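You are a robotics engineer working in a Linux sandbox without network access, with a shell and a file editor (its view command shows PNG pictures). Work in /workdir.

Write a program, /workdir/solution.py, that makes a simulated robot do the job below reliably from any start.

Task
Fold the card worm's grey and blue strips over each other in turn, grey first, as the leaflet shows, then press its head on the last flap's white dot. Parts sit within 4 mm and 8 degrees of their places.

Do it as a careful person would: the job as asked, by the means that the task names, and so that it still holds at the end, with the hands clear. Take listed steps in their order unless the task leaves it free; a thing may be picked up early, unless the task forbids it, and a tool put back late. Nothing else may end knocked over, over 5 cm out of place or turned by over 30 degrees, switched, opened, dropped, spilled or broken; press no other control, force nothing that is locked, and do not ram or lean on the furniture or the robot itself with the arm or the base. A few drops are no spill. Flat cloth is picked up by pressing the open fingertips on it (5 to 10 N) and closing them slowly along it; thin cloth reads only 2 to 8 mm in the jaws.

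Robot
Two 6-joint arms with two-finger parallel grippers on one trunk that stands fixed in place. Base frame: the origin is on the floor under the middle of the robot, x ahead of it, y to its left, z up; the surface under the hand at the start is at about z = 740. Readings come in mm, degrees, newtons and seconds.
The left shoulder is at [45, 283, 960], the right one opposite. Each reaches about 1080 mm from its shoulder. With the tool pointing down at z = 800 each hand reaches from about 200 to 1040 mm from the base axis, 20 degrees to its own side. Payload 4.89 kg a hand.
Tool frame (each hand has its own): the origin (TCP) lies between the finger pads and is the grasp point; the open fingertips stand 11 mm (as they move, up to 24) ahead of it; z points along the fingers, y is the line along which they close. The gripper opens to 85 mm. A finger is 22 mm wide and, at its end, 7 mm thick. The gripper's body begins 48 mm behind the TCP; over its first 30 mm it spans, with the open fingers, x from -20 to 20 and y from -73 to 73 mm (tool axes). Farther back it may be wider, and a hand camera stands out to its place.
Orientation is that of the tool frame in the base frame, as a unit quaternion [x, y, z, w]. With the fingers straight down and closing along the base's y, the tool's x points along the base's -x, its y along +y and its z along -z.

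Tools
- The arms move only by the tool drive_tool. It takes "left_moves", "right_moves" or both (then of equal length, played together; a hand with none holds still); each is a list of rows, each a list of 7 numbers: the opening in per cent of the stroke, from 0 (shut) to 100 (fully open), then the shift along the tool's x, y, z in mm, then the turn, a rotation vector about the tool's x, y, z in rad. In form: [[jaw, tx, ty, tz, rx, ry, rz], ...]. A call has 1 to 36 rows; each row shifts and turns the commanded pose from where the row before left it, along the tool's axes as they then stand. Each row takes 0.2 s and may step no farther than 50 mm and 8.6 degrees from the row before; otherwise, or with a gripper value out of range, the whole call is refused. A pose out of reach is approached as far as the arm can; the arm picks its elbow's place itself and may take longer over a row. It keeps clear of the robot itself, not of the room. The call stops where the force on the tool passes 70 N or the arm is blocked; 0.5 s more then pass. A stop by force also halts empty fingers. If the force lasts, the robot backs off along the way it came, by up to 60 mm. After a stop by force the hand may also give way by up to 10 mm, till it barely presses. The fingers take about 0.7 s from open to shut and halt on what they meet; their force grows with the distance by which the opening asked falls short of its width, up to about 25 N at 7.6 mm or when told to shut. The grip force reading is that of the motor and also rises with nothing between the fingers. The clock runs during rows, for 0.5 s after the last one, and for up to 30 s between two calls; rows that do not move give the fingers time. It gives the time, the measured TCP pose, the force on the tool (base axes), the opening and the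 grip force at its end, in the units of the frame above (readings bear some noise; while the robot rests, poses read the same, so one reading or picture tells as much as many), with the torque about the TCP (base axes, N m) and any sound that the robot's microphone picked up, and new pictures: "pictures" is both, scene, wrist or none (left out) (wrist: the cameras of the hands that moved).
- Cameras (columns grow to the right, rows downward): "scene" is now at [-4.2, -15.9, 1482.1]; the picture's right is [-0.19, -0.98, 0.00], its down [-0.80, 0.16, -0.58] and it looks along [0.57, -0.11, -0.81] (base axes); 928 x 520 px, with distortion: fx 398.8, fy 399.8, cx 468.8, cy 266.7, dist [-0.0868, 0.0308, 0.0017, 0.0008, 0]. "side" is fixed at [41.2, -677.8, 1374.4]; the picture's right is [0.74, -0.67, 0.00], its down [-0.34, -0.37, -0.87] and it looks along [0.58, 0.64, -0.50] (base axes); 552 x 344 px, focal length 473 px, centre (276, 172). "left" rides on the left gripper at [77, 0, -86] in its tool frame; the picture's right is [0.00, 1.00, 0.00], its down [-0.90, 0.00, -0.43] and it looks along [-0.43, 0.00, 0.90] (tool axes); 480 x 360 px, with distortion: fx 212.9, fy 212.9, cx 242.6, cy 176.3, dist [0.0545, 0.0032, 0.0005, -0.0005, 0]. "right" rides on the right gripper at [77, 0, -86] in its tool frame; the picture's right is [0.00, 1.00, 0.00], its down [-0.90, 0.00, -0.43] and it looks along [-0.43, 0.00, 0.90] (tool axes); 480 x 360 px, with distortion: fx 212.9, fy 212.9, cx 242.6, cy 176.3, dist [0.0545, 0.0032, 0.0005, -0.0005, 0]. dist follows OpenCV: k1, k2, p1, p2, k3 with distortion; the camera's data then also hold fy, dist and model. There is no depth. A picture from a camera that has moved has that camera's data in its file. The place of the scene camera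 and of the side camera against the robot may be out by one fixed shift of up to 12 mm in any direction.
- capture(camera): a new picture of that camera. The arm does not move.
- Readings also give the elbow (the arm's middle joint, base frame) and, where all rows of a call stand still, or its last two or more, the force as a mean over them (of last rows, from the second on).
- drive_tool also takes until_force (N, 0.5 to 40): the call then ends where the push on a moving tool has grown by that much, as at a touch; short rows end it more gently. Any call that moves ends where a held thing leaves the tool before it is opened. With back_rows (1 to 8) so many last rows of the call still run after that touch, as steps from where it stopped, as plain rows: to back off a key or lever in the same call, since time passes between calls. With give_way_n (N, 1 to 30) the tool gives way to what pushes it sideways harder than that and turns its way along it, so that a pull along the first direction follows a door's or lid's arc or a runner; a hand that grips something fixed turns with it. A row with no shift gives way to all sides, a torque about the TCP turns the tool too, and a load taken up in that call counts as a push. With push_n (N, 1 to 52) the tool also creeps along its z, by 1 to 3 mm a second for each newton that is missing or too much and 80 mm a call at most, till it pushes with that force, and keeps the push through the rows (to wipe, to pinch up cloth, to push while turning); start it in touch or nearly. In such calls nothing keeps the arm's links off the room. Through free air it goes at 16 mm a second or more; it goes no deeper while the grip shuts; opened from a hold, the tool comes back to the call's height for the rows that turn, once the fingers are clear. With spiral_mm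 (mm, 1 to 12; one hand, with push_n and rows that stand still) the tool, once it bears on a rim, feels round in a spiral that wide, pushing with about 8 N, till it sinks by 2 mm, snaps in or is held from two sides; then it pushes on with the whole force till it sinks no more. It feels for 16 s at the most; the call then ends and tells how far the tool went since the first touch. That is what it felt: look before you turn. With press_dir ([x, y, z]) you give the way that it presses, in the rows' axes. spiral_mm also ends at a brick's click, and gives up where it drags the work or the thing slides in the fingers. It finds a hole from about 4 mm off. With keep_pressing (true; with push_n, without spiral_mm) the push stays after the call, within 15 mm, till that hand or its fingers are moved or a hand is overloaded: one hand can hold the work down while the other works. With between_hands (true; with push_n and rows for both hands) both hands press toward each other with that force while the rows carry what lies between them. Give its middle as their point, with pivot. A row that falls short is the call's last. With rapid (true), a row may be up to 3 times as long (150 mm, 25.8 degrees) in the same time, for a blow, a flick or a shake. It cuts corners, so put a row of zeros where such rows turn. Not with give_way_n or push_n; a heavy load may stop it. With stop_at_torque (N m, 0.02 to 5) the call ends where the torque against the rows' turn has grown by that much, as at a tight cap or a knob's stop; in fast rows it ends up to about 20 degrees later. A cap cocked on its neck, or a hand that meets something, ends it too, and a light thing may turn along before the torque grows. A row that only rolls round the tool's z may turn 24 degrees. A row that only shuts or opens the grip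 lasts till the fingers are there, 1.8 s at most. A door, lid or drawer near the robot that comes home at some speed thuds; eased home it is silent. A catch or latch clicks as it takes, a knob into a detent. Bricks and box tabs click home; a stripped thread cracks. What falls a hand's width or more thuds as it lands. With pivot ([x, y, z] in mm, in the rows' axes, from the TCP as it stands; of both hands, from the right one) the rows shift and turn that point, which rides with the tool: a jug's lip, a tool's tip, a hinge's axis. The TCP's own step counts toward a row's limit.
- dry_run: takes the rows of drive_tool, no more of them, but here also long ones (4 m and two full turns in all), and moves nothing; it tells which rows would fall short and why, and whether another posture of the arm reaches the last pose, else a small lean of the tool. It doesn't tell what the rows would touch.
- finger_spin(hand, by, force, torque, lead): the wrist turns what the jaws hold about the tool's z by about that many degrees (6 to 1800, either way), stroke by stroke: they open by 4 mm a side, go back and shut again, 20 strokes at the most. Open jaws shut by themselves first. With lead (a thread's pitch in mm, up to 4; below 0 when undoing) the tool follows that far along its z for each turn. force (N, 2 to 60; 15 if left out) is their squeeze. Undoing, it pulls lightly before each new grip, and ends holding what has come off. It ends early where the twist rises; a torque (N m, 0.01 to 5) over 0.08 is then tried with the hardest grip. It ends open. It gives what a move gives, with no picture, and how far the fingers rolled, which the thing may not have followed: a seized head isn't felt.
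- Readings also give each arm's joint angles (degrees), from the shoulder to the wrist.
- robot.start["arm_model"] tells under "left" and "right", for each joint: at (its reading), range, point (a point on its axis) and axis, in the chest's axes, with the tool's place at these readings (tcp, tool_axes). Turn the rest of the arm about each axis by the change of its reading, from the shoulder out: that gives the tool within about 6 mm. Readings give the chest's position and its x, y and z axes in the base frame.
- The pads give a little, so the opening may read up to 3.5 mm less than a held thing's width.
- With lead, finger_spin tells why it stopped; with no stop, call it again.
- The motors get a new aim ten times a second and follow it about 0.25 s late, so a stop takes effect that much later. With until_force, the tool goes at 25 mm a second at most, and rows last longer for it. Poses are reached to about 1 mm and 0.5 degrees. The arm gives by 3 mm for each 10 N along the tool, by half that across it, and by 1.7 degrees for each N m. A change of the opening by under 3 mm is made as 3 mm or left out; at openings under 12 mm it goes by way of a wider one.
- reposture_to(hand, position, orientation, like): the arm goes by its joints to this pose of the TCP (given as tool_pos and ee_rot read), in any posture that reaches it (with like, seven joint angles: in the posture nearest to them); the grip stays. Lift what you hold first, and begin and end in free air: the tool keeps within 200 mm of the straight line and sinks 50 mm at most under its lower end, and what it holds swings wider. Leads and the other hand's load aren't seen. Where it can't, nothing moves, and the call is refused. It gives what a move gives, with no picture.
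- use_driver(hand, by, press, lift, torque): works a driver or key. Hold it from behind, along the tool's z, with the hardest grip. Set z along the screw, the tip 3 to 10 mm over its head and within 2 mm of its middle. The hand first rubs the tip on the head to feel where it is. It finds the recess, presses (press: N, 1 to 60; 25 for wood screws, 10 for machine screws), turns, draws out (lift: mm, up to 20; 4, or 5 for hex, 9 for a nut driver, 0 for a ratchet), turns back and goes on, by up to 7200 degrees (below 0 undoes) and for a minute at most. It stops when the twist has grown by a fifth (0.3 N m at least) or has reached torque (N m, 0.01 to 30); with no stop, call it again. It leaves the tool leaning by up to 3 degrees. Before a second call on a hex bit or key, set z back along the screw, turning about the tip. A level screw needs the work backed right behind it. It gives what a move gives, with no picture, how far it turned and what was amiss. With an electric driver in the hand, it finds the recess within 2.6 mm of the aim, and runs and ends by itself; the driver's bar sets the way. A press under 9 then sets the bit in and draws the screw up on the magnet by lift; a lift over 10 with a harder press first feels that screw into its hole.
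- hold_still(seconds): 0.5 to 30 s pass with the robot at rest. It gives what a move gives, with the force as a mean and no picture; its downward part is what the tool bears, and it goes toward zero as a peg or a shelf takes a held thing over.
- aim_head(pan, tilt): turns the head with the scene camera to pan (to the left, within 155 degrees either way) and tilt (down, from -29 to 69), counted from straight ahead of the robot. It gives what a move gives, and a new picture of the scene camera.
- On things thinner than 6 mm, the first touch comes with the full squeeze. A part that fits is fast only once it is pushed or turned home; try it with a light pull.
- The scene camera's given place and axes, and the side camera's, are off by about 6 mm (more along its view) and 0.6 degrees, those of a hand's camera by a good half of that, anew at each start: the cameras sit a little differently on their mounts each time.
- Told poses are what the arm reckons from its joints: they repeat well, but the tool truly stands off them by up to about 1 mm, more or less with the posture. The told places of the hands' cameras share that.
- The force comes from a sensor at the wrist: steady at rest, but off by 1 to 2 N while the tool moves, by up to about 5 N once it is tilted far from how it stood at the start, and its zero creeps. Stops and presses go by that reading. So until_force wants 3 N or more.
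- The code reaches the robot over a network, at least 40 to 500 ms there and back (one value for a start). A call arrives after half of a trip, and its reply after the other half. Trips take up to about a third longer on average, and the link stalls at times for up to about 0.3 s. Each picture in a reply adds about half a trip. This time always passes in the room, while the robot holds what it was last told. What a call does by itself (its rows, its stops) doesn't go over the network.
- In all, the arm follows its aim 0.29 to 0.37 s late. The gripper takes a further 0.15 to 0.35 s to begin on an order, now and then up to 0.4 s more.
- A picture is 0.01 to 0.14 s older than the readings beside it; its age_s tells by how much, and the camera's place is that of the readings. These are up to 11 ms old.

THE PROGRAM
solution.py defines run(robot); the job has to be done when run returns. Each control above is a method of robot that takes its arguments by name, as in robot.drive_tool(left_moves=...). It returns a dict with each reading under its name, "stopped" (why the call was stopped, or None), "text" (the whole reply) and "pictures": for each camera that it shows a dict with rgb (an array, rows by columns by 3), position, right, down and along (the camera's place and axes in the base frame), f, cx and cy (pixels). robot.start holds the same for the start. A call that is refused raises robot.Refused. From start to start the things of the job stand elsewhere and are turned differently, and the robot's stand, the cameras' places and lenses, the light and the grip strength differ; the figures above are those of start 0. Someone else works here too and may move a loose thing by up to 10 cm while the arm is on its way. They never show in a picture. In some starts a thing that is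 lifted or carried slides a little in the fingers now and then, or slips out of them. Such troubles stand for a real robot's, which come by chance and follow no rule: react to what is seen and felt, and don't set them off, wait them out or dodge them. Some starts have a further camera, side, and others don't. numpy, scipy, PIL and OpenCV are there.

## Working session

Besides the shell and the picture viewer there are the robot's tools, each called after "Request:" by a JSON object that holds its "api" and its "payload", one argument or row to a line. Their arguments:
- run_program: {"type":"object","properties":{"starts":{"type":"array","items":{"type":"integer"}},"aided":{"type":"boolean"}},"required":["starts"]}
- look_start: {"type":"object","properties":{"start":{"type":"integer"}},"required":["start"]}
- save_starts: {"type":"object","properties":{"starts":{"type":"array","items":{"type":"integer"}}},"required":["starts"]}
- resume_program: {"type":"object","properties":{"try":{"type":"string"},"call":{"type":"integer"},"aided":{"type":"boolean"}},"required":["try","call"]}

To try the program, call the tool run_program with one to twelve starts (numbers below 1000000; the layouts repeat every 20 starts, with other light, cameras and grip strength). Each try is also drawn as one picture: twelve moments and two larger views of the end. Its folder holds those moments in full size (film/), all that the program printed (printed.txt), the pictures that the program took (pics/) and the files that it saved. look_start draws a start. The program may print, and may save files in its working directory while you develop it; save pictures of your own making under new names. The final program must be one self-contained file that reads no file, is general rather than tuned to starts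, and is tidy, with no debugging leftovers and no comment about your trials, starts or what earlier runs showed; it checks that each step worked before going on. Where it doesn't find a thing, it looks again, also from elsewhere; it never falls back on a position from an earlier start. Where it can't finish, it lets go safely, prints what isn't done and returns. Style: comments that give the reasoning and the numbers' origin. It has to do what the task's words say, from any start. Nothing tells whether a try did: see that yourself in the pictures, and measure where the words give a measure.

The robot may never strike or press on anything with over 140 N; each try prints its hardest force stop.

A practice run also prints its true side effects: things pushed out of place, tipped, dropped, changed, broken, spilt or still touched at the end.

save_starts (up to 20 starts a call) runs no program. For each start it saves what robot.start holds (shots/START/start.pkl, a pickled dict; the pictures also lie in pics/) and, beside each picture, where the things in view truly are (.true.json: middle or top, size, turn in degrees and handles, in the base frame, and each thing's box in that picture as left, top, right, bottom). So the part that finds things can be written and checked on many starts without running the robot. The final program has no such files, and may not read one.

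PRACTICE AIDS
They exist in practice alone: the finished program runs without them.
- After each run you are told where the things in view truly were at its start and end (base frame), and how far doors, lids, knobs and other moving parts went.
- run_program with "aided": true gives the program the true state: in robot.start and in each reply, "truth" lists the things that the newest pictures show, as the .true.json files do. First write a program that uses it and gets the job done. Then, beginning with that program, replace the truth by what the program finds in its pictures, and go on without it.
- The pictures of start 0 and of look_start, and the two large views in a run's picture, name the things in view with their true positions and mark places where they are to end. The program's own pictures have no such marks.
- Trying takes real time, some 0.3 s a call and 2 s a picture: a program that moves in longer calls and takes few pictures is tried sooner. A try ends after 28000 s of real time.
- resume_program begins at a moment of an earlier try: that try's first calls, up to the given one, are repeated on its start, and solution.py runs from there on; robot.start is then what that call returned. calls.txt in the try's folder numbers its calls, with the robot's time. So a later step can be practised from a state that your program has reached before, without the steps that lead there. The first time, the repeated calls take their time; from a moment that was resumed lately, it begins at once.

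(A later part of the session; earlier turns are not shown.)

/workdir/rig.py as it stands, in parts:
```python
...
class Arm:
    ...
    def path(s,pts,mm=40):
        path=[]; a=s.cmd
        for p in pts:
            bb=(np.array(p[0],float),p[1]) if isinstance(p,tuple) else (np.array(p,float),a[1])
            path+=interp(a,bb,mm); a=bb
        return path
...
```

```bash
cd /workdir && wc -l solution.py && grep -n "^def \|^class \|    def " solution.py
```

```text
1262 solution.py
71:class Trouble(Exception):
75:class GiveUp(Exception):
81:def unit(vector):
85:def toward(heading):
89:def heading_of(vector):
93:def wrap(degrees):
97:def apart(a, b):
102:def gap(points, others):
107:def level_grid(low, high, height, step):
112:class Place:
115:    def __init__(self, origin, heading):
119:    def __call__(self, *local):
122:    def local(self, points):
125:    def seen_from(self, frame):
128:    def turned(self, degrees):
131:    def near(self, other, mm, degrees):
135:def leaf_outline():
149:def hinge_height(fold):
154:def strip_length(fold):
159:def card_footprint(done):
169:def footprint(done):
176:class View:
182:    def __init__(self, camera, picture, mounts):
206:    def camera(self, mounts=None):
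212:    def project(self, points, mounts=None):
225:    def cast(self, pixel, height):
232:    def scale(self, point):
237:    def sample(self, pixels):
243:    def colour_at(self, points):
246:    def blobs(self, colour):
255:    def leaf_edges(self, pixels, normals, reach):
279:class Board:
282:    def __init__(self, place, half_size):
285:    def margin(self, points):
288:    def to_leaflet(self, points):
291:    def grid(self, height, step, border=0):
295:    def may_hold(self, points):
300:def find_board(view, height):
317:def find_leaf(view, board, height):
338:class Rim:
343:    def __init__(self, view, worm):
352:    def shifted(self, x):
355:    def trace(self, reach):
366:    def misfit(self, worm, mounts=None, shift=0):
371:class Eyes:
374:    def __init__(self, robot):
382:    def aim_head(self, pan, tilt):
387:    def look(self, *cameras):
392:    def find_worm(self, views, board, height, learn=True, hand_views=1):
404:        def misfits(x):
423:def strip_angle(views, worm, fold):
441:def find_dome(view, board, height):
456:def find_head(view, board, height):
466:    def doubt(head):
477:def locate_head(views, board, height):
493:def locate_fallen_head(views, board, height):
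506:def upright(heading):
511:def wrist_heading(heading):
517:def shut_tip(point, axes):
522:def lower_tip(point, axes):
527:class Arm:
530:    def __init__(self, robot, readings, name):
536:    def pose(self):
540:    def place(self):
544:    def width(self):
547:    def is_upright(self):
550:    def tip_height(self):
555:    def slanted(self, heading, slope=44.0):
565:    def route(self, *stops, step=40.0):
578:    def swing(self, goal, heading, step=40.0):
585:    def rows(self, path):
594:    def follow(self, path, **options):
597:    def go(self, *stops, step=40.0):
600:    def creep(self, goal, force, step):
604:    def press(self, force, path, keep=False):
608:    def ease(self, shift):
614:    def settle(self):
618:    def grip(self, jaw):
622:    def clasp(self, width):
628:    def holds(self):
632:    def let_go(self):
637:def drive(paths, exact=True, **options):
661:class Job:
665:    def __init__(self, robot):
674:    def insist(self, step, rounds):
686:    def withdraw(self):
704:    def park(self):
714:    def hover(self, point, heading, rise):
723:    def look_from_both_sides(self, point, *cameras):
731:    def survey(self):
750:    def search(self, view):
755:    def track_head(self, views):
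762:    def measure_worm(self):
771:    def measure_head(self, views=None):
782:    def free_spots(self):
791:    def calibrate(self, _):
811:    def work_place(self):
817:    def worm_way(self):
832:    def clear_of_way(self, spots):
837:    def clear_of_folds(self, spots, worm):
848:    def arrange(self, _):
868:    def move_worm(self):
896:    def take_head(self, head, turn):
900:        def merit(heading):
915:    def grip_head(self, point, heading, slack=0):
927:    def put_head_down(self, spot, heading=None, tilt=0):
944:    def stand_head_up(self, middle, tips):
975:    def flap(self):
978:    def hands(self):
982:    def stand_by(self):
990:    def inspect(self):
1001:    def fold(self, number):
1015:    def pin(self, arm, over, point):
1023:    def turn_flap(self, angle, force):
1030:        def behind_strip(degrees, across=12):
1036:        def pin_leaf():
1073:    def raise_strip(self, folder):
1099:    def press_crease(self, folder, force):
1109:        def rocked(edge, degrees):
1123:    def dot(self):
1127:    def head_in_jaws(self, view):
1133:    def set_head(self, _):
1154:    def place_head(self, head):
1178:    def set_head_aside(self):
1183:    def release_head(self, point):
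1192:    def press_head(self, head):
1209:    def test_glue(self, head):
1217:    def worm_follows(self):
1230:    def peel_head(self, head):
1246:def run(robot):
```

```bash
cd /workdir && sed -n 1,90p runs/069_start409/calls.txt | cut -c1-200; sed -n 845,972p solution.py
```

```text
1 2.8 s drive_tool
2 4.0 s aim_head
3 5.3 s hold_still
4 5.6 s capture
5 9.4 s drive_tool
6 13.1 s drive_tool
7 18.2 s drive_tool
8 21.6 s drive_tool
9 24.9 s drive_tool
10 25.9 s drive_tool
11 27.1 s hold_still
12 27.2 s capture
13 27.6 s capture
14 33.3 s drive_tool
15 34.5 s hold_still
16 34.7 s capture
17 35.0 s capture
18 39.5 s drive_tool
19 40.7 s hold_still
20 40.9 s capture
21 44.9 s drive_tool
22 45.9 s drive_tool
23 47.0 s hold_still
24 47.2 s capture
25 52.9 s drive_tool
26 54.1 s hold_still
27 54.3 s capture
28 58.4 s drive_tool
29 63.7 s drive_tool
30 65.2 s drive_tool
31 69.6 s drive_tool
32 70.6 s drive_tool
33 78.4 s drive_tool
34 79.8 s drive_tool
35 82.6 s drive_tool
36 84.7 s drive_tool
37 85.8 s hold_still
38 86.1 s capture
39 89.5 s drive_tool
40 90.7 s drive_tool
41 91.8 s hold_still
42 92.1 s capture
43 92.3 s capture
44 94.2 s drive_tool
45 98.5 s drive_tool
46 100.1 s drive_tool
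47 103.5 s drive_tool
48 105.6 s drive_tool
49 107.0 s drive_tool
50 110.4 s drive_tool
51 113.5 s drive_tool
52 114.7 s hold_still
53 114.8 s capture
54 118.5 s drive_tool
55 119.5 s drive_tool
56 120.7 s hold_still
57 120.9 s capture
58 121.2 s capture
59 127.0 s drive_tool
60 128.2 s hold_still
61 128.4 s capture
62 128.7 s capture
63 133.3 s drive_tool
64 135.6 s drive_tool
65 138.3 s drive_tool
66 140.7 s drive_tool
67 141.9 s hold_still
68 142.1 s capture
69 143.6 s drive_tool
70 145.6 s drive_tool
71 147.4 s drive_tool
72 148.6 s drive_tool
73 151.4 s drive_tool
74 157.2 s hold_still
75 159.6 s drive_tool
76 161.3 s drive_tool
77 164.1 s drive_tool
78 167.9 s drive_tool
79 169.1 s drive_tool
80 170.6 s drive_tool
81 173.4 s drive_tool
82 175.8 s drive_tool
83 177.8 s drive_tool
84 179.2 s drive_tool
85 182.3 s drive_tool
86 186.5 s drive_tool
87 188.3 s drive_tool
88 189.3 s drive_tool
89 190.9 s drive_tool
90 192.3 s drive_tool
                   + [worm.turned(side)(under_hand) for side in (0, 90, 180, 270)])
        return gap(spots, np.vstack(covered)) - 40

    def arrange(self, _):
        """Make the next move toward: the worm at its work place, the head out of the way."""
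        self.survey()
        way = self.worm_way()
        work = way[-1] if way else self.worm
        if way:
            if self.clear_of_way(self.dome) > 0:
                self.move_worm()
                return False
        elif self.clear_of_folds(self.dome, work) > 0:
            self.measure_worm()
            return True
        # The worm's way counts most, as the head can be moved again; then a short carry.
        spots = self.free_spots()
        merit = (3 * np.minimum(self.clear_of_way(spots), 20) + np.minimum(self.clear_of_folds(spots, work), 20)
                 - 0.02 * gap(spots, self.dome) - 0.05 * np.abs(spots[:, 0] - work.origin[0]))
        self.take_head(self.measure_head(), 0)
        self.put_head_down(spots[merit.argmax()])
        return False

    def move_worm(self):
        """Carry the worm by its leaf, 4 mm above the board."""
        arm = self.right
        turn = wrap(WORK_HEADING - self.worm.heading)
        heading = min((WORK_HEADING - turn, WORK_HEADING + 180 - turn),
                      key=lambda each: max(WRIST_RANGE[0] - each, each - WRIST_RANGE[1], -15))
        self.hover(self.worm(LEAF_GRIP), heading, 70)
        views = self.eyes.look("right", "scene")
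        worm = self.eyes.find_worm(views, self.board, self.height)
        if not (worm and worm.near(self.worm, 20, 10)):
            raise Trouble("the worm is not where it was seen")
        heading += wrap(worm.heading - self.worm.heading)
        self.worm = worm
        self.track_head(views[::-1])
        if self.clear_of_way(self.dome) < -10:
            raise Trouble("the head stands in the worm's way")
        arm.go((worm(LEAF_GRIP) + 45 * UP, upright(heading)))
        if arm.creep(worm(LEAF_GRIP), 4, 2.5):
            raise Trouble("the fingers met something beside the leaf")
        arm.clasp(LEAF_GRIP_WIDTH)
        if not arm.holds():
            raise Trouble("the leaf is not in the jaws")
        arm.go(*[(place(LEAF_GRIP) + 4 * UP, upright(heading + place.heading - worm.heading))
                 for place in [worm] + self.worm_way()], step=12)
        arm.creep(arm.aim[0] - 4 * UP, 3, 0.6)
        arm.let_go()
        arm.ease(90 * UP)

    def take_head(self, head, turn):
        """Grip the upright head so that the wrist can then turn it by so much."""
        shapes = self.worm(footprint(self.done)), self.worm(card_footprint(self.done))

        def merit(heading):
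            # First room for the fingers (22 wide, to 40 off the axis) beside the worm, or at least
            # beside its card, and for the camera and the knuckles before the leaflet, which leans
            # away; then an easy wrist.
            hand = Place(head.origin, heading)
            fingers = hand([(x, y, 0) for x in (-11, 0, 11) for y in (-40, -27, 27, 40)])
            body = hand([(100, 0, 0), (0, 60, 0), (0, -60, 0)])
            return (sum(min(gap(fingers, shape).min(), 15) for shape in shapes)
                    + min(self.board.to_leaflet(body).min() + 25, 0)
                    - 0.01 * abs(heading + turn / 2 - sum(WRIST_RANGE) / 2))

        low, high = WRIST_RANGE
        heading = max((each for each in range(low, high + 1, 5) if low <= each + turn <= high), key=merit)
        self.grip_head(head(0, 0, HEAD_GRIP), heading)

    def grip_head(self, point, heading, slack=0):
        """Come down round the head and shut the jaws. A touch may end the way so much early."""
        arm = self.right
        arm.jaw = 63  # 6 mm to spare on either side
        arm.follow(arm.swing(point + 52 * UP, heading))
        arm.settle()
        if arm.creep(point, 4, 2.5) and arm.aim[0][2] >= point[2] + slack:
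            raise Trouble("the fingers met something beside the head")
        arm.clasp(HEAD_WIDTH)
        if not arm.holds():
            raise Trouble("the head is not in the jaws")

    def put_head_down(self, spot, heading=None, tilt=0):
        """Carry the head to a spot of the board, only as high as its way asks, and set it down by touch.

        Given a heading, the hand first turns to it and tilts by so much, camera up.
        """
        arm, goal = self.right, spot + HEAD_GRIP * UP
        over_worm = gap(np.linspace(arm.aim[0], goal, 40), self.worm(footprint(self.done))).min() < 42
        height = max(goal[2] + (40 + 5 * self.done if over_worm else 12), arm.aim[0][2] + 4)
        arm.go(np.array([*arm.aim[0][:2], height]), np.array([*goal[:2], height]), step=20)
        if heading is not None:
            arm.follow(arm.swing(arm.aim[0], heading))
            arm.go((arm.aim[0], upright(heading) @ Rotation.from_euler("y", tilt, degrees=True).as_matrix()))
        arm.go(np.array([*goal[:2], min(height, goal[2] + 22)]), step=20)  # a fallen head may hang so much lower
        arm.creep(goal, 3, 0.6)
        arm.let_go()
        arm.ease(70 * UP)

    def stand_head_up(self, middle, tips):
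        """Take a fallen head across its foot to the bare board, and tip it upright if it lies on its side.

        It lies at 100 degrees and falls onto its foot from under 55, so a tilt of the hand by 65 will do.
        The hand can tilt that far only with its camera up, which must be on the feelers' side.
        A head that leans on the worm, upright or upside down, settles by itself on the bare board.
        """
        lean = np.mean(tips, axis=0) - middle if tips else unit((middle - self.worm.origin) * (1, 1, 0))
        lying = np.linalg.norm(lean) > 23  # the tips are 31 from the middle, so this is over 45 degrees
        heading = wrist_heading(heading_of(lean))
        in_range = WRIST_RANGE[0] <= heading <= WRIST_RANGE[1]
        # The pads reach 20 past the TCP. They must cover the widest ring, which is toward the foot,
        # and stay off the board, which is nearest where the head leans with its tips up.
        point = middle - 0.15 * lean + (18 if tips and not lying else 11) * UP
        self.grip_head(point, heading if in_range else wrist_heading(heading + 180), slack=8)
        # 70 mm of room for the head to rock and for the tilted hand, which lies low for 120 mm to the
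        # right of it. Nearer than x = 370, that pose would fold the arm against the robot's body.
        spots, shape = self.free_spots(), self.worm(footprint(self.done))
        room = np.min([gap(spots - (0, right, 0), shape) for right in (0, 60, 120)]
                      + [self.board.margin(spots), self.board.to_leaflet(spots) - 40, spots[:, 0] - 300], axis=0)
        spot = spots[np.argmax(np.minimum(room, 70) - 0.02 * gap(spots, middle))]
        if not lying:
            self.put_head_down(spot)
        elif in_range:
            self.put_head_down(spot, 90, 65)
        else:
            self.put_head_down(spot, 330)  # still lying, but turned so that the next grip can tilt it

    # Folding. Points are given in the flap's frame: x along the strip that is to be folded,
```

```bash
cd /workdir && python3 - <<'E'
from PIL import Image, ImageDraw
import glob
d='runs/069_start409/pics/'
names=['021_scene','025_scene','030_right','034_right','050_scene','055_right','056_scene','069_scene','073_right']
W,H=560,360
im=Image.new('RGB',(W*3,H*3))
for i,n in enumerate(names):
    p=Image.open(d+n+'.png').convert('RGB')
    if 'scene' in n: p=p.crop((280,130,680,387))
    p=p.resize((W,H)); ImageDraw.Draw(p).text((5,5),n,fill=(255,0,0))
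    im.paste(p,((i%3)*W,(i//3)*H))
im.save('/tmp/m409.png')
im=Image.new('RGB',(480*4,360*3))
for i,r in enumerate(sorted(glob.glob('runs/069*'))):
    f=sorted(glob.glob(r+'/pics/*_right.png'))[-1]
    p=Image.open(f).convert('RGB'); ImageDraw.Draw(p).text((5,5),f,fill=(255,0,0))
    im.paste(p,((i%4)*480,(i//4)*360))
im.save('/tmp/ends069.png')
E
```

```text
(no output)
```

View /tmp/m409.png

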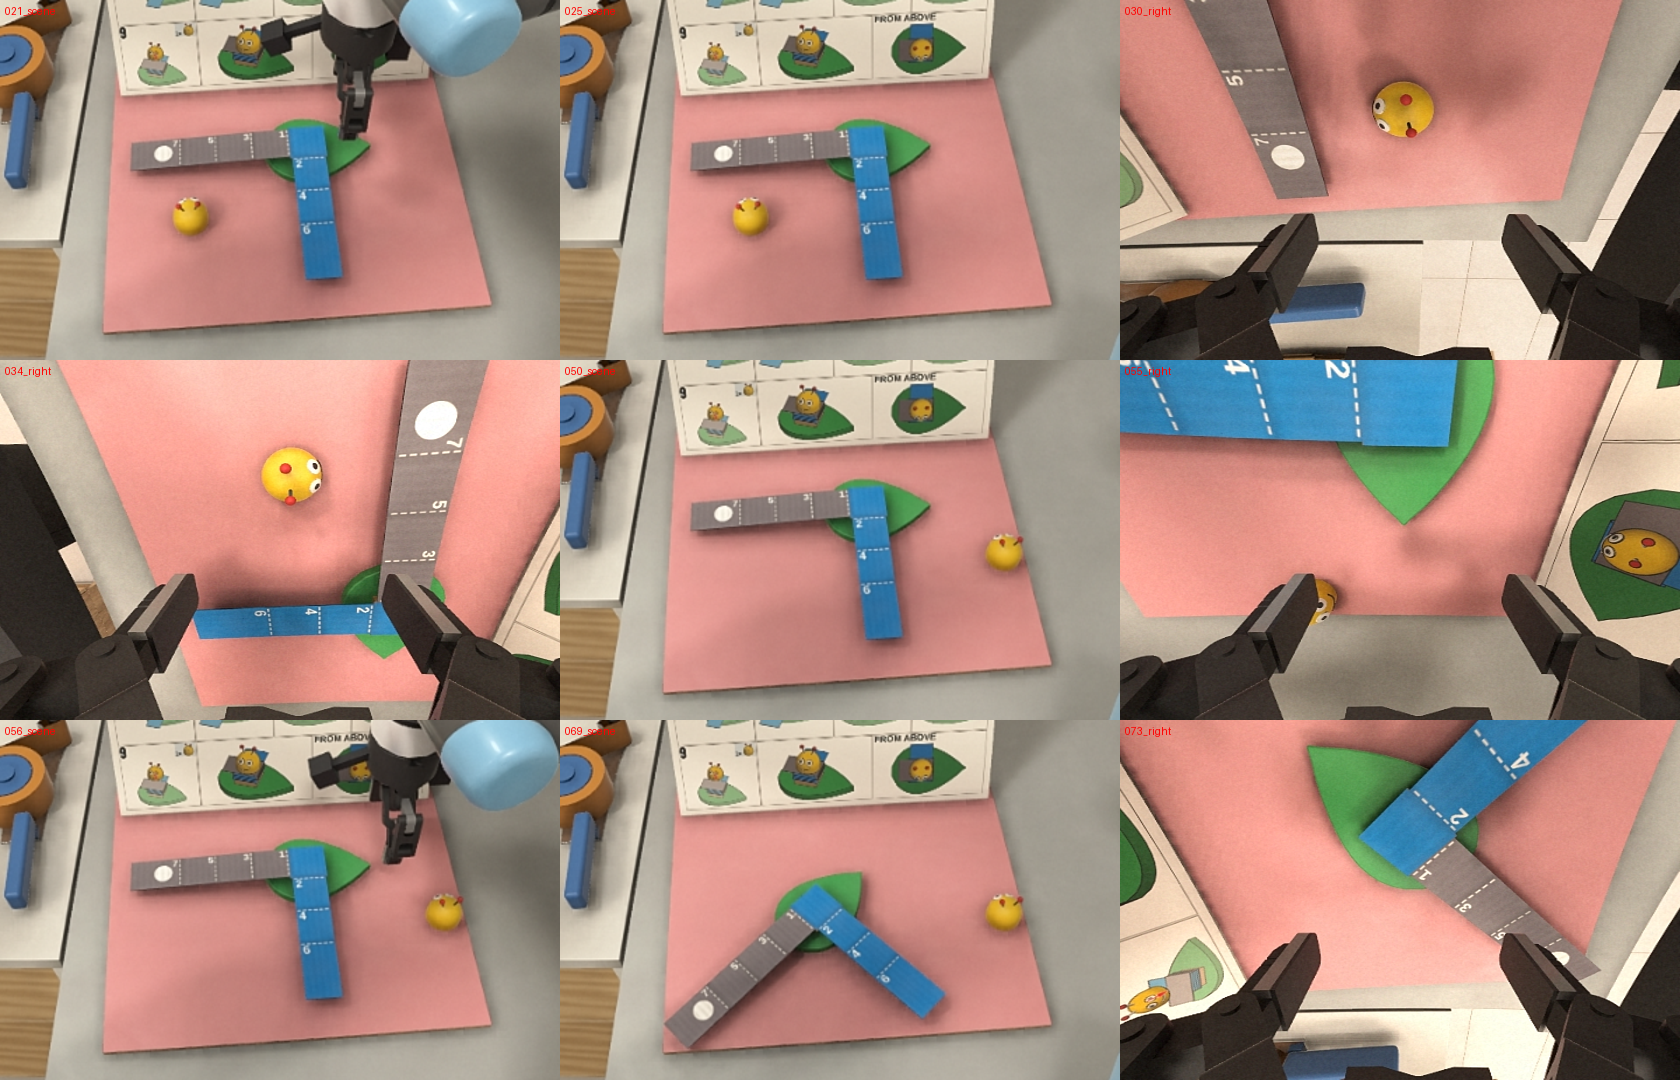

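View /tmp/ends069.png

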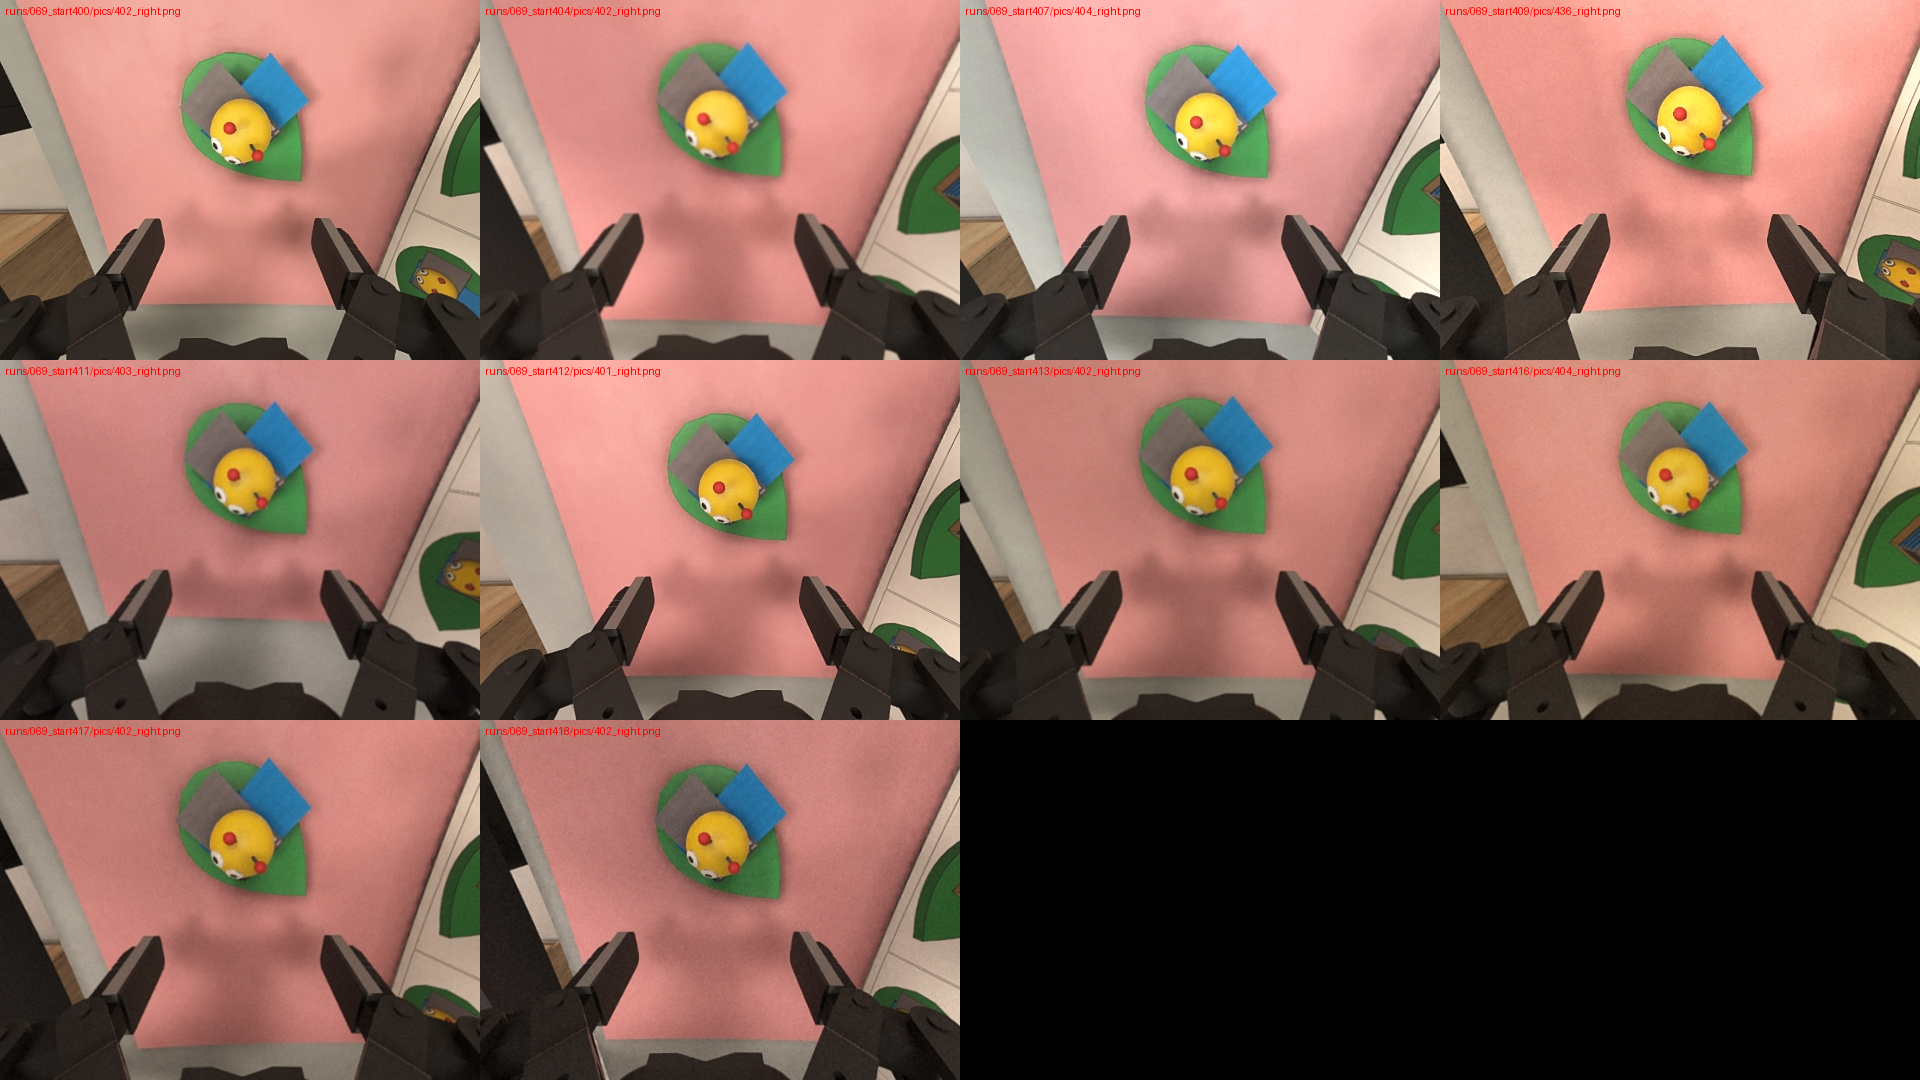

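```bash
cd /workdir && ls runs/069_start409/pics/*.png | xargs -n1 basename | awk -F_ '$1>=325' | tr '\n' ' '; echo; ls runs/069_start407/pics/*.png | xargs -n1 basename | awk -F_ '$1>=325' | tr '\n' ' '; echo; sed -n 1120,1262p solution.py; python3 - <<'E'
from PIL import Image, ImageDraw
import glob,os
fs=[f for f in sorted(glob.glob('runs/069_start409/pics/*_right.png')) if int(os.path.basename(f)[:3])>=335]
n=len(fs); im=Image.new('RGB',(400*5,300*((n+4)//5)))
for i,f in enumerate(fs):
    p=Image.open(f).convert('RGB').resize((400,300)); ImageDraw.Draw(p).text((5,5),os.path.basename(f),fill=(255,0,0))
    im.paste(p,((i%5)*400,(i//5)*300))
im.save('/tmp/h409.png')
E
```

```text
327_scene.png 328_left.png 329_right.png 332_scene.png 336_right.png 337_scene.png 340_right.png 341_scene.png 344_right.png 347_right.png 352_right.png 357_right.png 358_scene.png 366_scene.png 370_right.png 371_scene.png 374_right.png 375_scene.png 378_right.png 381_right.png 386_right.png 390_right.png 391_scene.png 398_scene.png 402_right.png 403_scene.png 406_right.png 407_scene.png 417_right.png 420_right.png 428_scene.png 432_right.png 433_scene.png 436_right.png 437_scene.png 
328_scene.png 329_left.png 330_right.png 333_scene.png 337_right.png 338_scene.png 341_right.png 342_scene.png 345_right.png 348_right.png 353_right.png 358_right.png 359_scene.png 366_scene.png 370_right.png 371_scene.png 374_right.png 375_scene.png 385_right.png 388_right.png 396_scene.png 400_right.png 401_scene.png 404_right.png 405_scene.png 

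    # The head

    def dot(self):
        """The head's place: on the stack's middle, facing the way the blue strip first lay (leaflet)."""
        return Place(self.worm(0, 0, STACK_TOP), self.worm.heading + 90)

    def head_in_jaws(self, view):
        """Where the head shows in the right hand's level frame, if it is upright between the pads."""
        hand = self.right.place()
        head = self.right.holds() and find_head(view, self.board, hand.origin[2] - HEAD_GRIP)
        return head.seen_from(hand) if head else None

    def set_head(self, _):
        """Make the next move toward: the head standing on the dot, pressed, and found to hold."""
        self.survey()
        views = self.measure_worm()
        # A head on the board is at least 67 off the stack's middle; one on top shows about 30 off.
        head = self.measure_head(views if apart(self.dome, self.worm.origin) < 50 else None)
        on_stack = abs(head.origin[2] - self.dot().origin[2]) < 5
        # The task allows 4 mm and 8 degrees; the rest is left for the error of this look.
        in_place = on_stack and head.near(self.dot(), 3.2, 6)
        if in_place and self.glued:
            return True
        self.glued = False
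        if in_place:
            self.press_head(head)
            self.test_glue(head)
        elif on_stack:
            self.peel_head(head)
        else:
            self.place_head(head)
        return False

    def place_head(self, head):
        """Stand the head on the dot. The glue may take at once, so it must be right beforehand."""
        arm = self.right
        self.take_head(head, wrap(self.dot().heading - head.heading))
        hand, held = arm.place(), self.head_in_jaws(*self.eyes.look("right"))
        if not (held and held.near(head.seen_from(hand), 5, 15)):
            self.set_head_aside()
            return
        # The jaws centre the head between them; along the pads the look from above is the truer one.
        seat = hand.local(head.origin) * (1, 0, 1)
        heading = wrist_heading(self.dot().heading - held.heading)
        goal = Place(self.dot().origin, heading)(-seat)
        arm.go(np.array([*arm.aim[0][:2], goal[2] + CARRY_HEIGHT]), step=12)
        arm.follow(arm.swing(goal + CARRY_HEIGHT * UP, heading, step=20))

        views = self.eyes.look("right", "scene")
        worm = self.eyes.find_worm(views, self.board, self.height, learn=False)
        carried = self.head_in_jaws(views[0])
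        if worm and worm.near(self.worm, 3, 5) and carried and carried.near(held, 2, 3.5):
            self.release_head(goal)
        else:  # the worm has moved, or the head has slid in the jaws
            self.worm = worm or self.worm
            self.set_head_aside()

    def set_head_aside(self):
        """Stand the held head on the nearest free spot of the board, to be measured and gripped anew."""
        spots = self.free_spots()
        self.put_head_down(spots[gap(spots, self.right.aim[0]).argmin()])

    def release_head(self, point):
        """Lower the hand to the point at which the head stands on the stack, and let go."""
        arm = self.right
        arm.settle()
        arm.go(point + 12 * UP, step=8)
        arm.creep(point + UP, 3, 0.7)
        arm.let_go()
        arm.ease(70 * UP)

    def press_head(self, head):
        """Press the head on the dot with one fingertip on its crown, 3 mm before the feelers.

        It must be free to lie flat; in the jaws it would bear on its rim. The 10 N for 3 s are
        a firm finger's press, and well under what creases the card.
        """
        arm, opening = self.right, 32  # the other finger passes 7 mm behind the head
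        crown = head(3.5 - opening / 2, 0, HEAD_CROWN + SHUT_TIP)
        arm.jaw = 100 * opening / STROKE
        arm.follow(arm.swing(crown + 35 * UP, wrist_heading(head.heading - 90)))
        arm.settle()
        arm.go(crown + 16 * UP, step=8)  # level with the feelers' tips
        if not arm.creep(crown - 8 * UP, 3, 0.7):
            raise Trouble("the head is not under the finger")
        arm.press(10, [arm.aim] * 15)
        arm.ease(35 * UP)

    def test_glue(self, head):
        """Try the head with a light pull. From the face's side the camera sees the leaf best."""
        point = head(0, 0, HEAD_GRIP)
        self.grip_head(point, wrist_heading(head.heading))
        glued = self.worm_follows()
        self.release_head(point)
        self.glued = glued

    def worm_follows(self):
        """Lift the gripped head by 20 mm and tell whether the light worm comes along.

        Its leaf then seems some 8 mm off to the hand's slanted camera; left lying, under 1 mm.
        """
        arm = self.right
        before = self.eyes.find_worm(self.eyes.look("right"), self.board, self.height, learn=False)
        arm.go(arm.aim[0] + 20 * UP, step=4)
        after = self.eyes.find_worm(self.eyes.look("right"), self.board, self.height, learn=False)
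        if not (before and arm.holds()):
            raise Trouble("the pull on the head told nothing")
        return not (after and after.near(before, 2.5, 4))

    def peel_head(self, head):
        """Take a misplaced head off the stack. If the glue has taken, a press on its rim pries it loose."""
        arm, point = self.right, head(0, 0, HEAD_GRIP)
        self.grip_head(point, wrist_heading(self.dot().heading))
        axes = arm.aim[1]
        for tilt in (-3, 3, -5, 5):
            if not self.worm_follows():
                self.set_head_aside()
                return
            arm.go((point + 5 * UP, axes @ Rotation.from_euler("x", tilt, degrees=True).as_matrix()), step=4)
            arm.press(20, [arm.aim] * 10)
            arm.ease(15 * UP)
            arm.go((point + 8 * UP, axes), point + 2 * UP, step=4)
        self.release_head(point)


def run(robot):
    job = Job(robot)
    try:
        job.insist(job.calibrate, 4)
        job.insist(job.arrange, 12)
        while job.done < FOLDS:
            job.insist(job.fold, 7)
            job.done += 1
        job.insist(job.set_head, 16)
        print("Done: seven folds, and the head is glued on the dot.")
    except GiveUp as reason:
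        folds = "folds %d to %d, and " % (job.done + 1, FOLDS) if job.done < FOLDS else ""
        print("Not done: %sgluing the head on its dot (%s)." % (folds, reason))
    try:
        job.park()
    except (Trouble, robot.Refused) as trouble:
        print("The hands are off the work but not parked:", trouble)
```

View /tmp/h409.png

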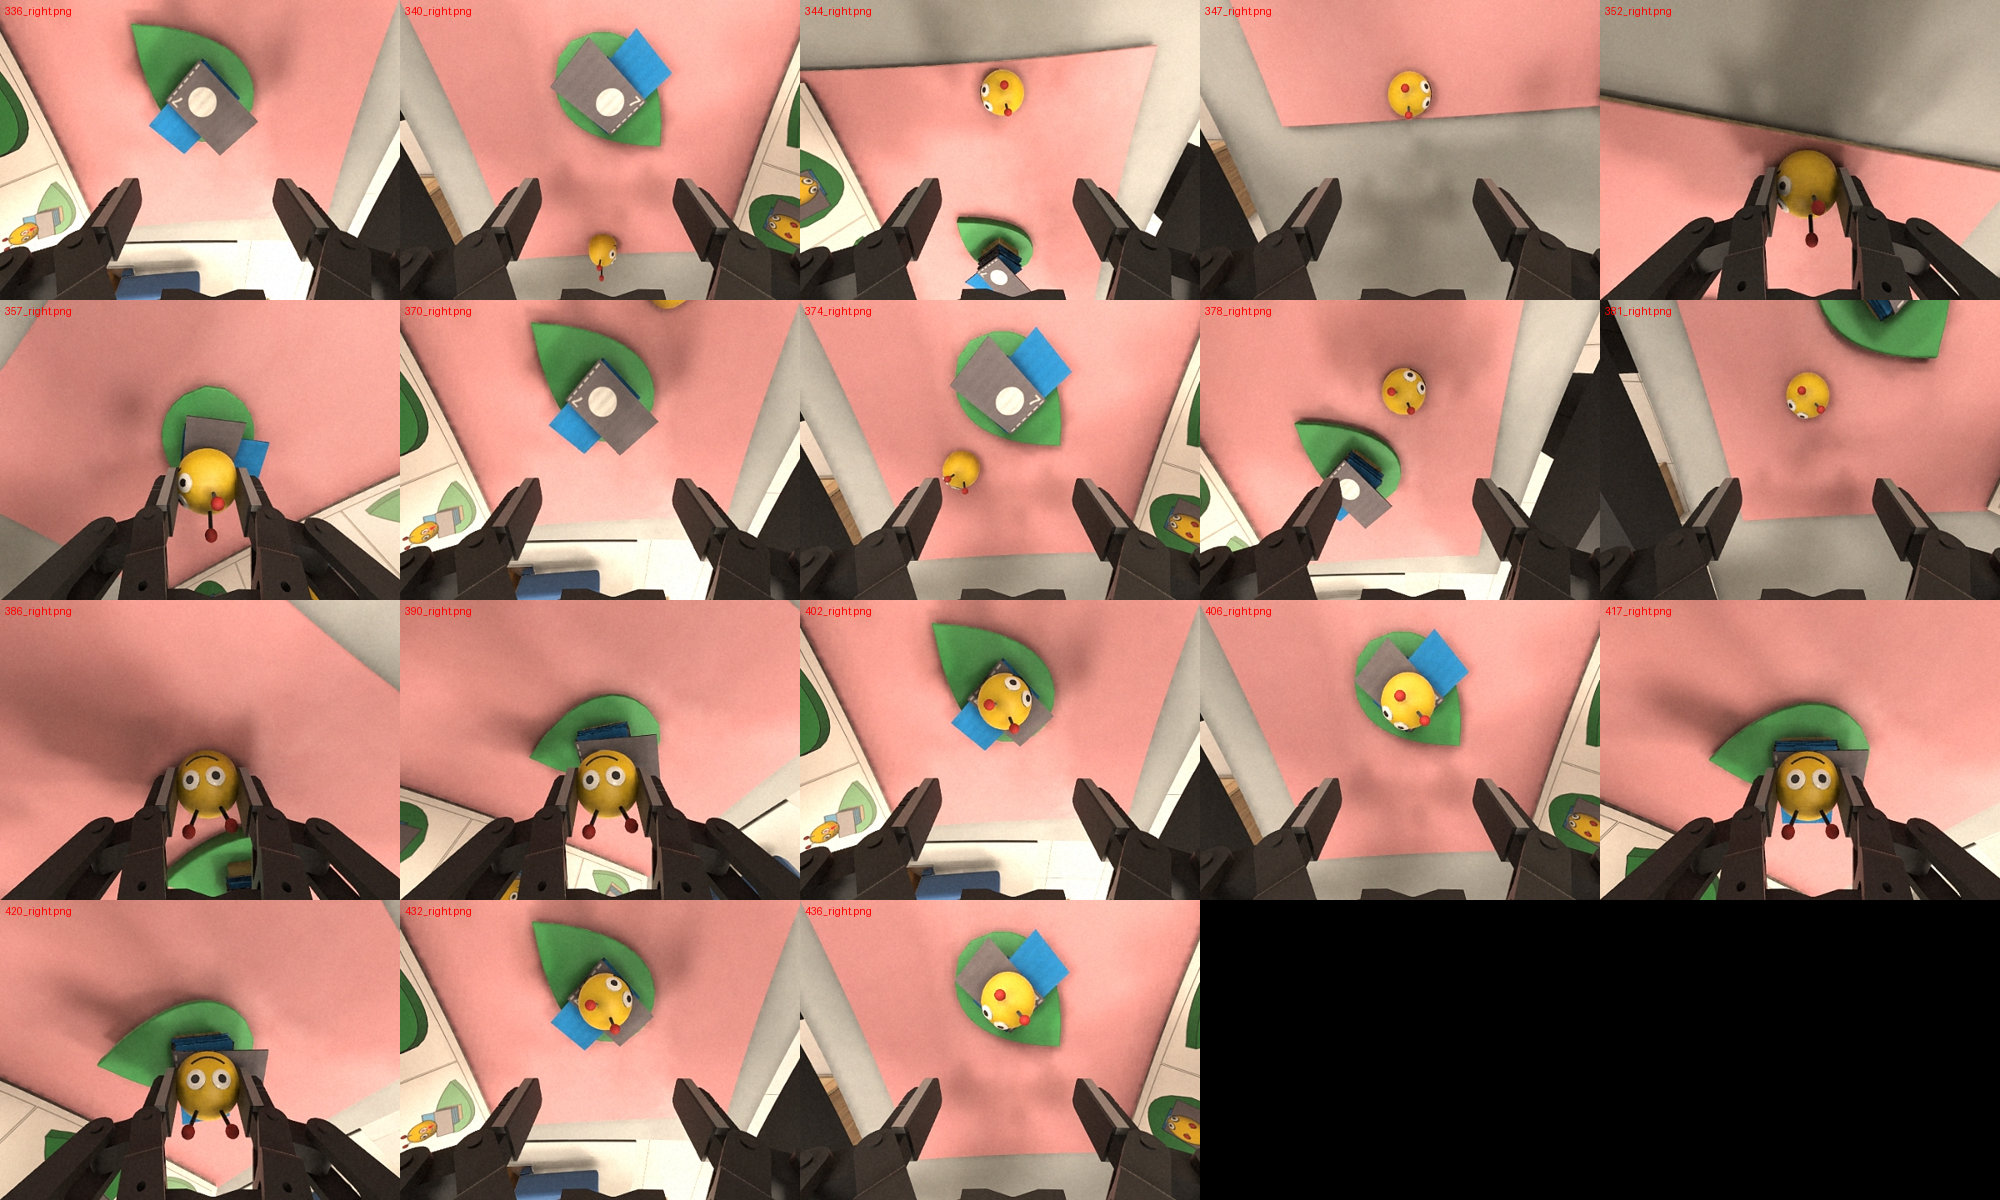

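```bash
cd /workdir && python3 - <<'E'
import numpy as np, cv2
from scipy import ndimage as ni
for n in ('352','357','386','390'):
    im=cv2.imread(f'runs/069_start409/pics/{n}_right.png').astype(float)
    b,g,r=im[...,0],im[...,1],im[...,2]
    m=(r>2.0*g)&(r>45); m[:225]=0; m[305:]=0; m[:,:205]=0; m[:,295:]=0
    l,k=ni.label(m)
    print(n,[(np.round(ni.center_of_mass(l==i)[::-1],1).tolist(),int((l==i).sum())) for i in range(1,k+1) if (l==i).sum()>60])
E
md5sum solution.py runs/069_start409/solution.py runs/065_start301/solution.py; grep -nE "open\(|pickle|imwrite|\.save\(|truth" solution.py
```

```text
352 [([261.5, 248.8], 239), ([253.6, 287.6], 211)]
357 [([260.8, 244.1], 234), ([252.9, 281.9], 208)]
386 [([277.1, 270.0], 223), ([226.3, 277.6], 229)]
390 [([277.1, 270.2], 221), ([226.4, 277.5], 227)]
0f4060e2cb6cfd93715c78a83c51f20d  solution.py
0f4060e2cb6cfd93715c78a83c51f20d  runs/069_start409/solution.py
0f4060e2cb6cfd93715c78a83c51f20d  runs/065_start301/solution.py
```

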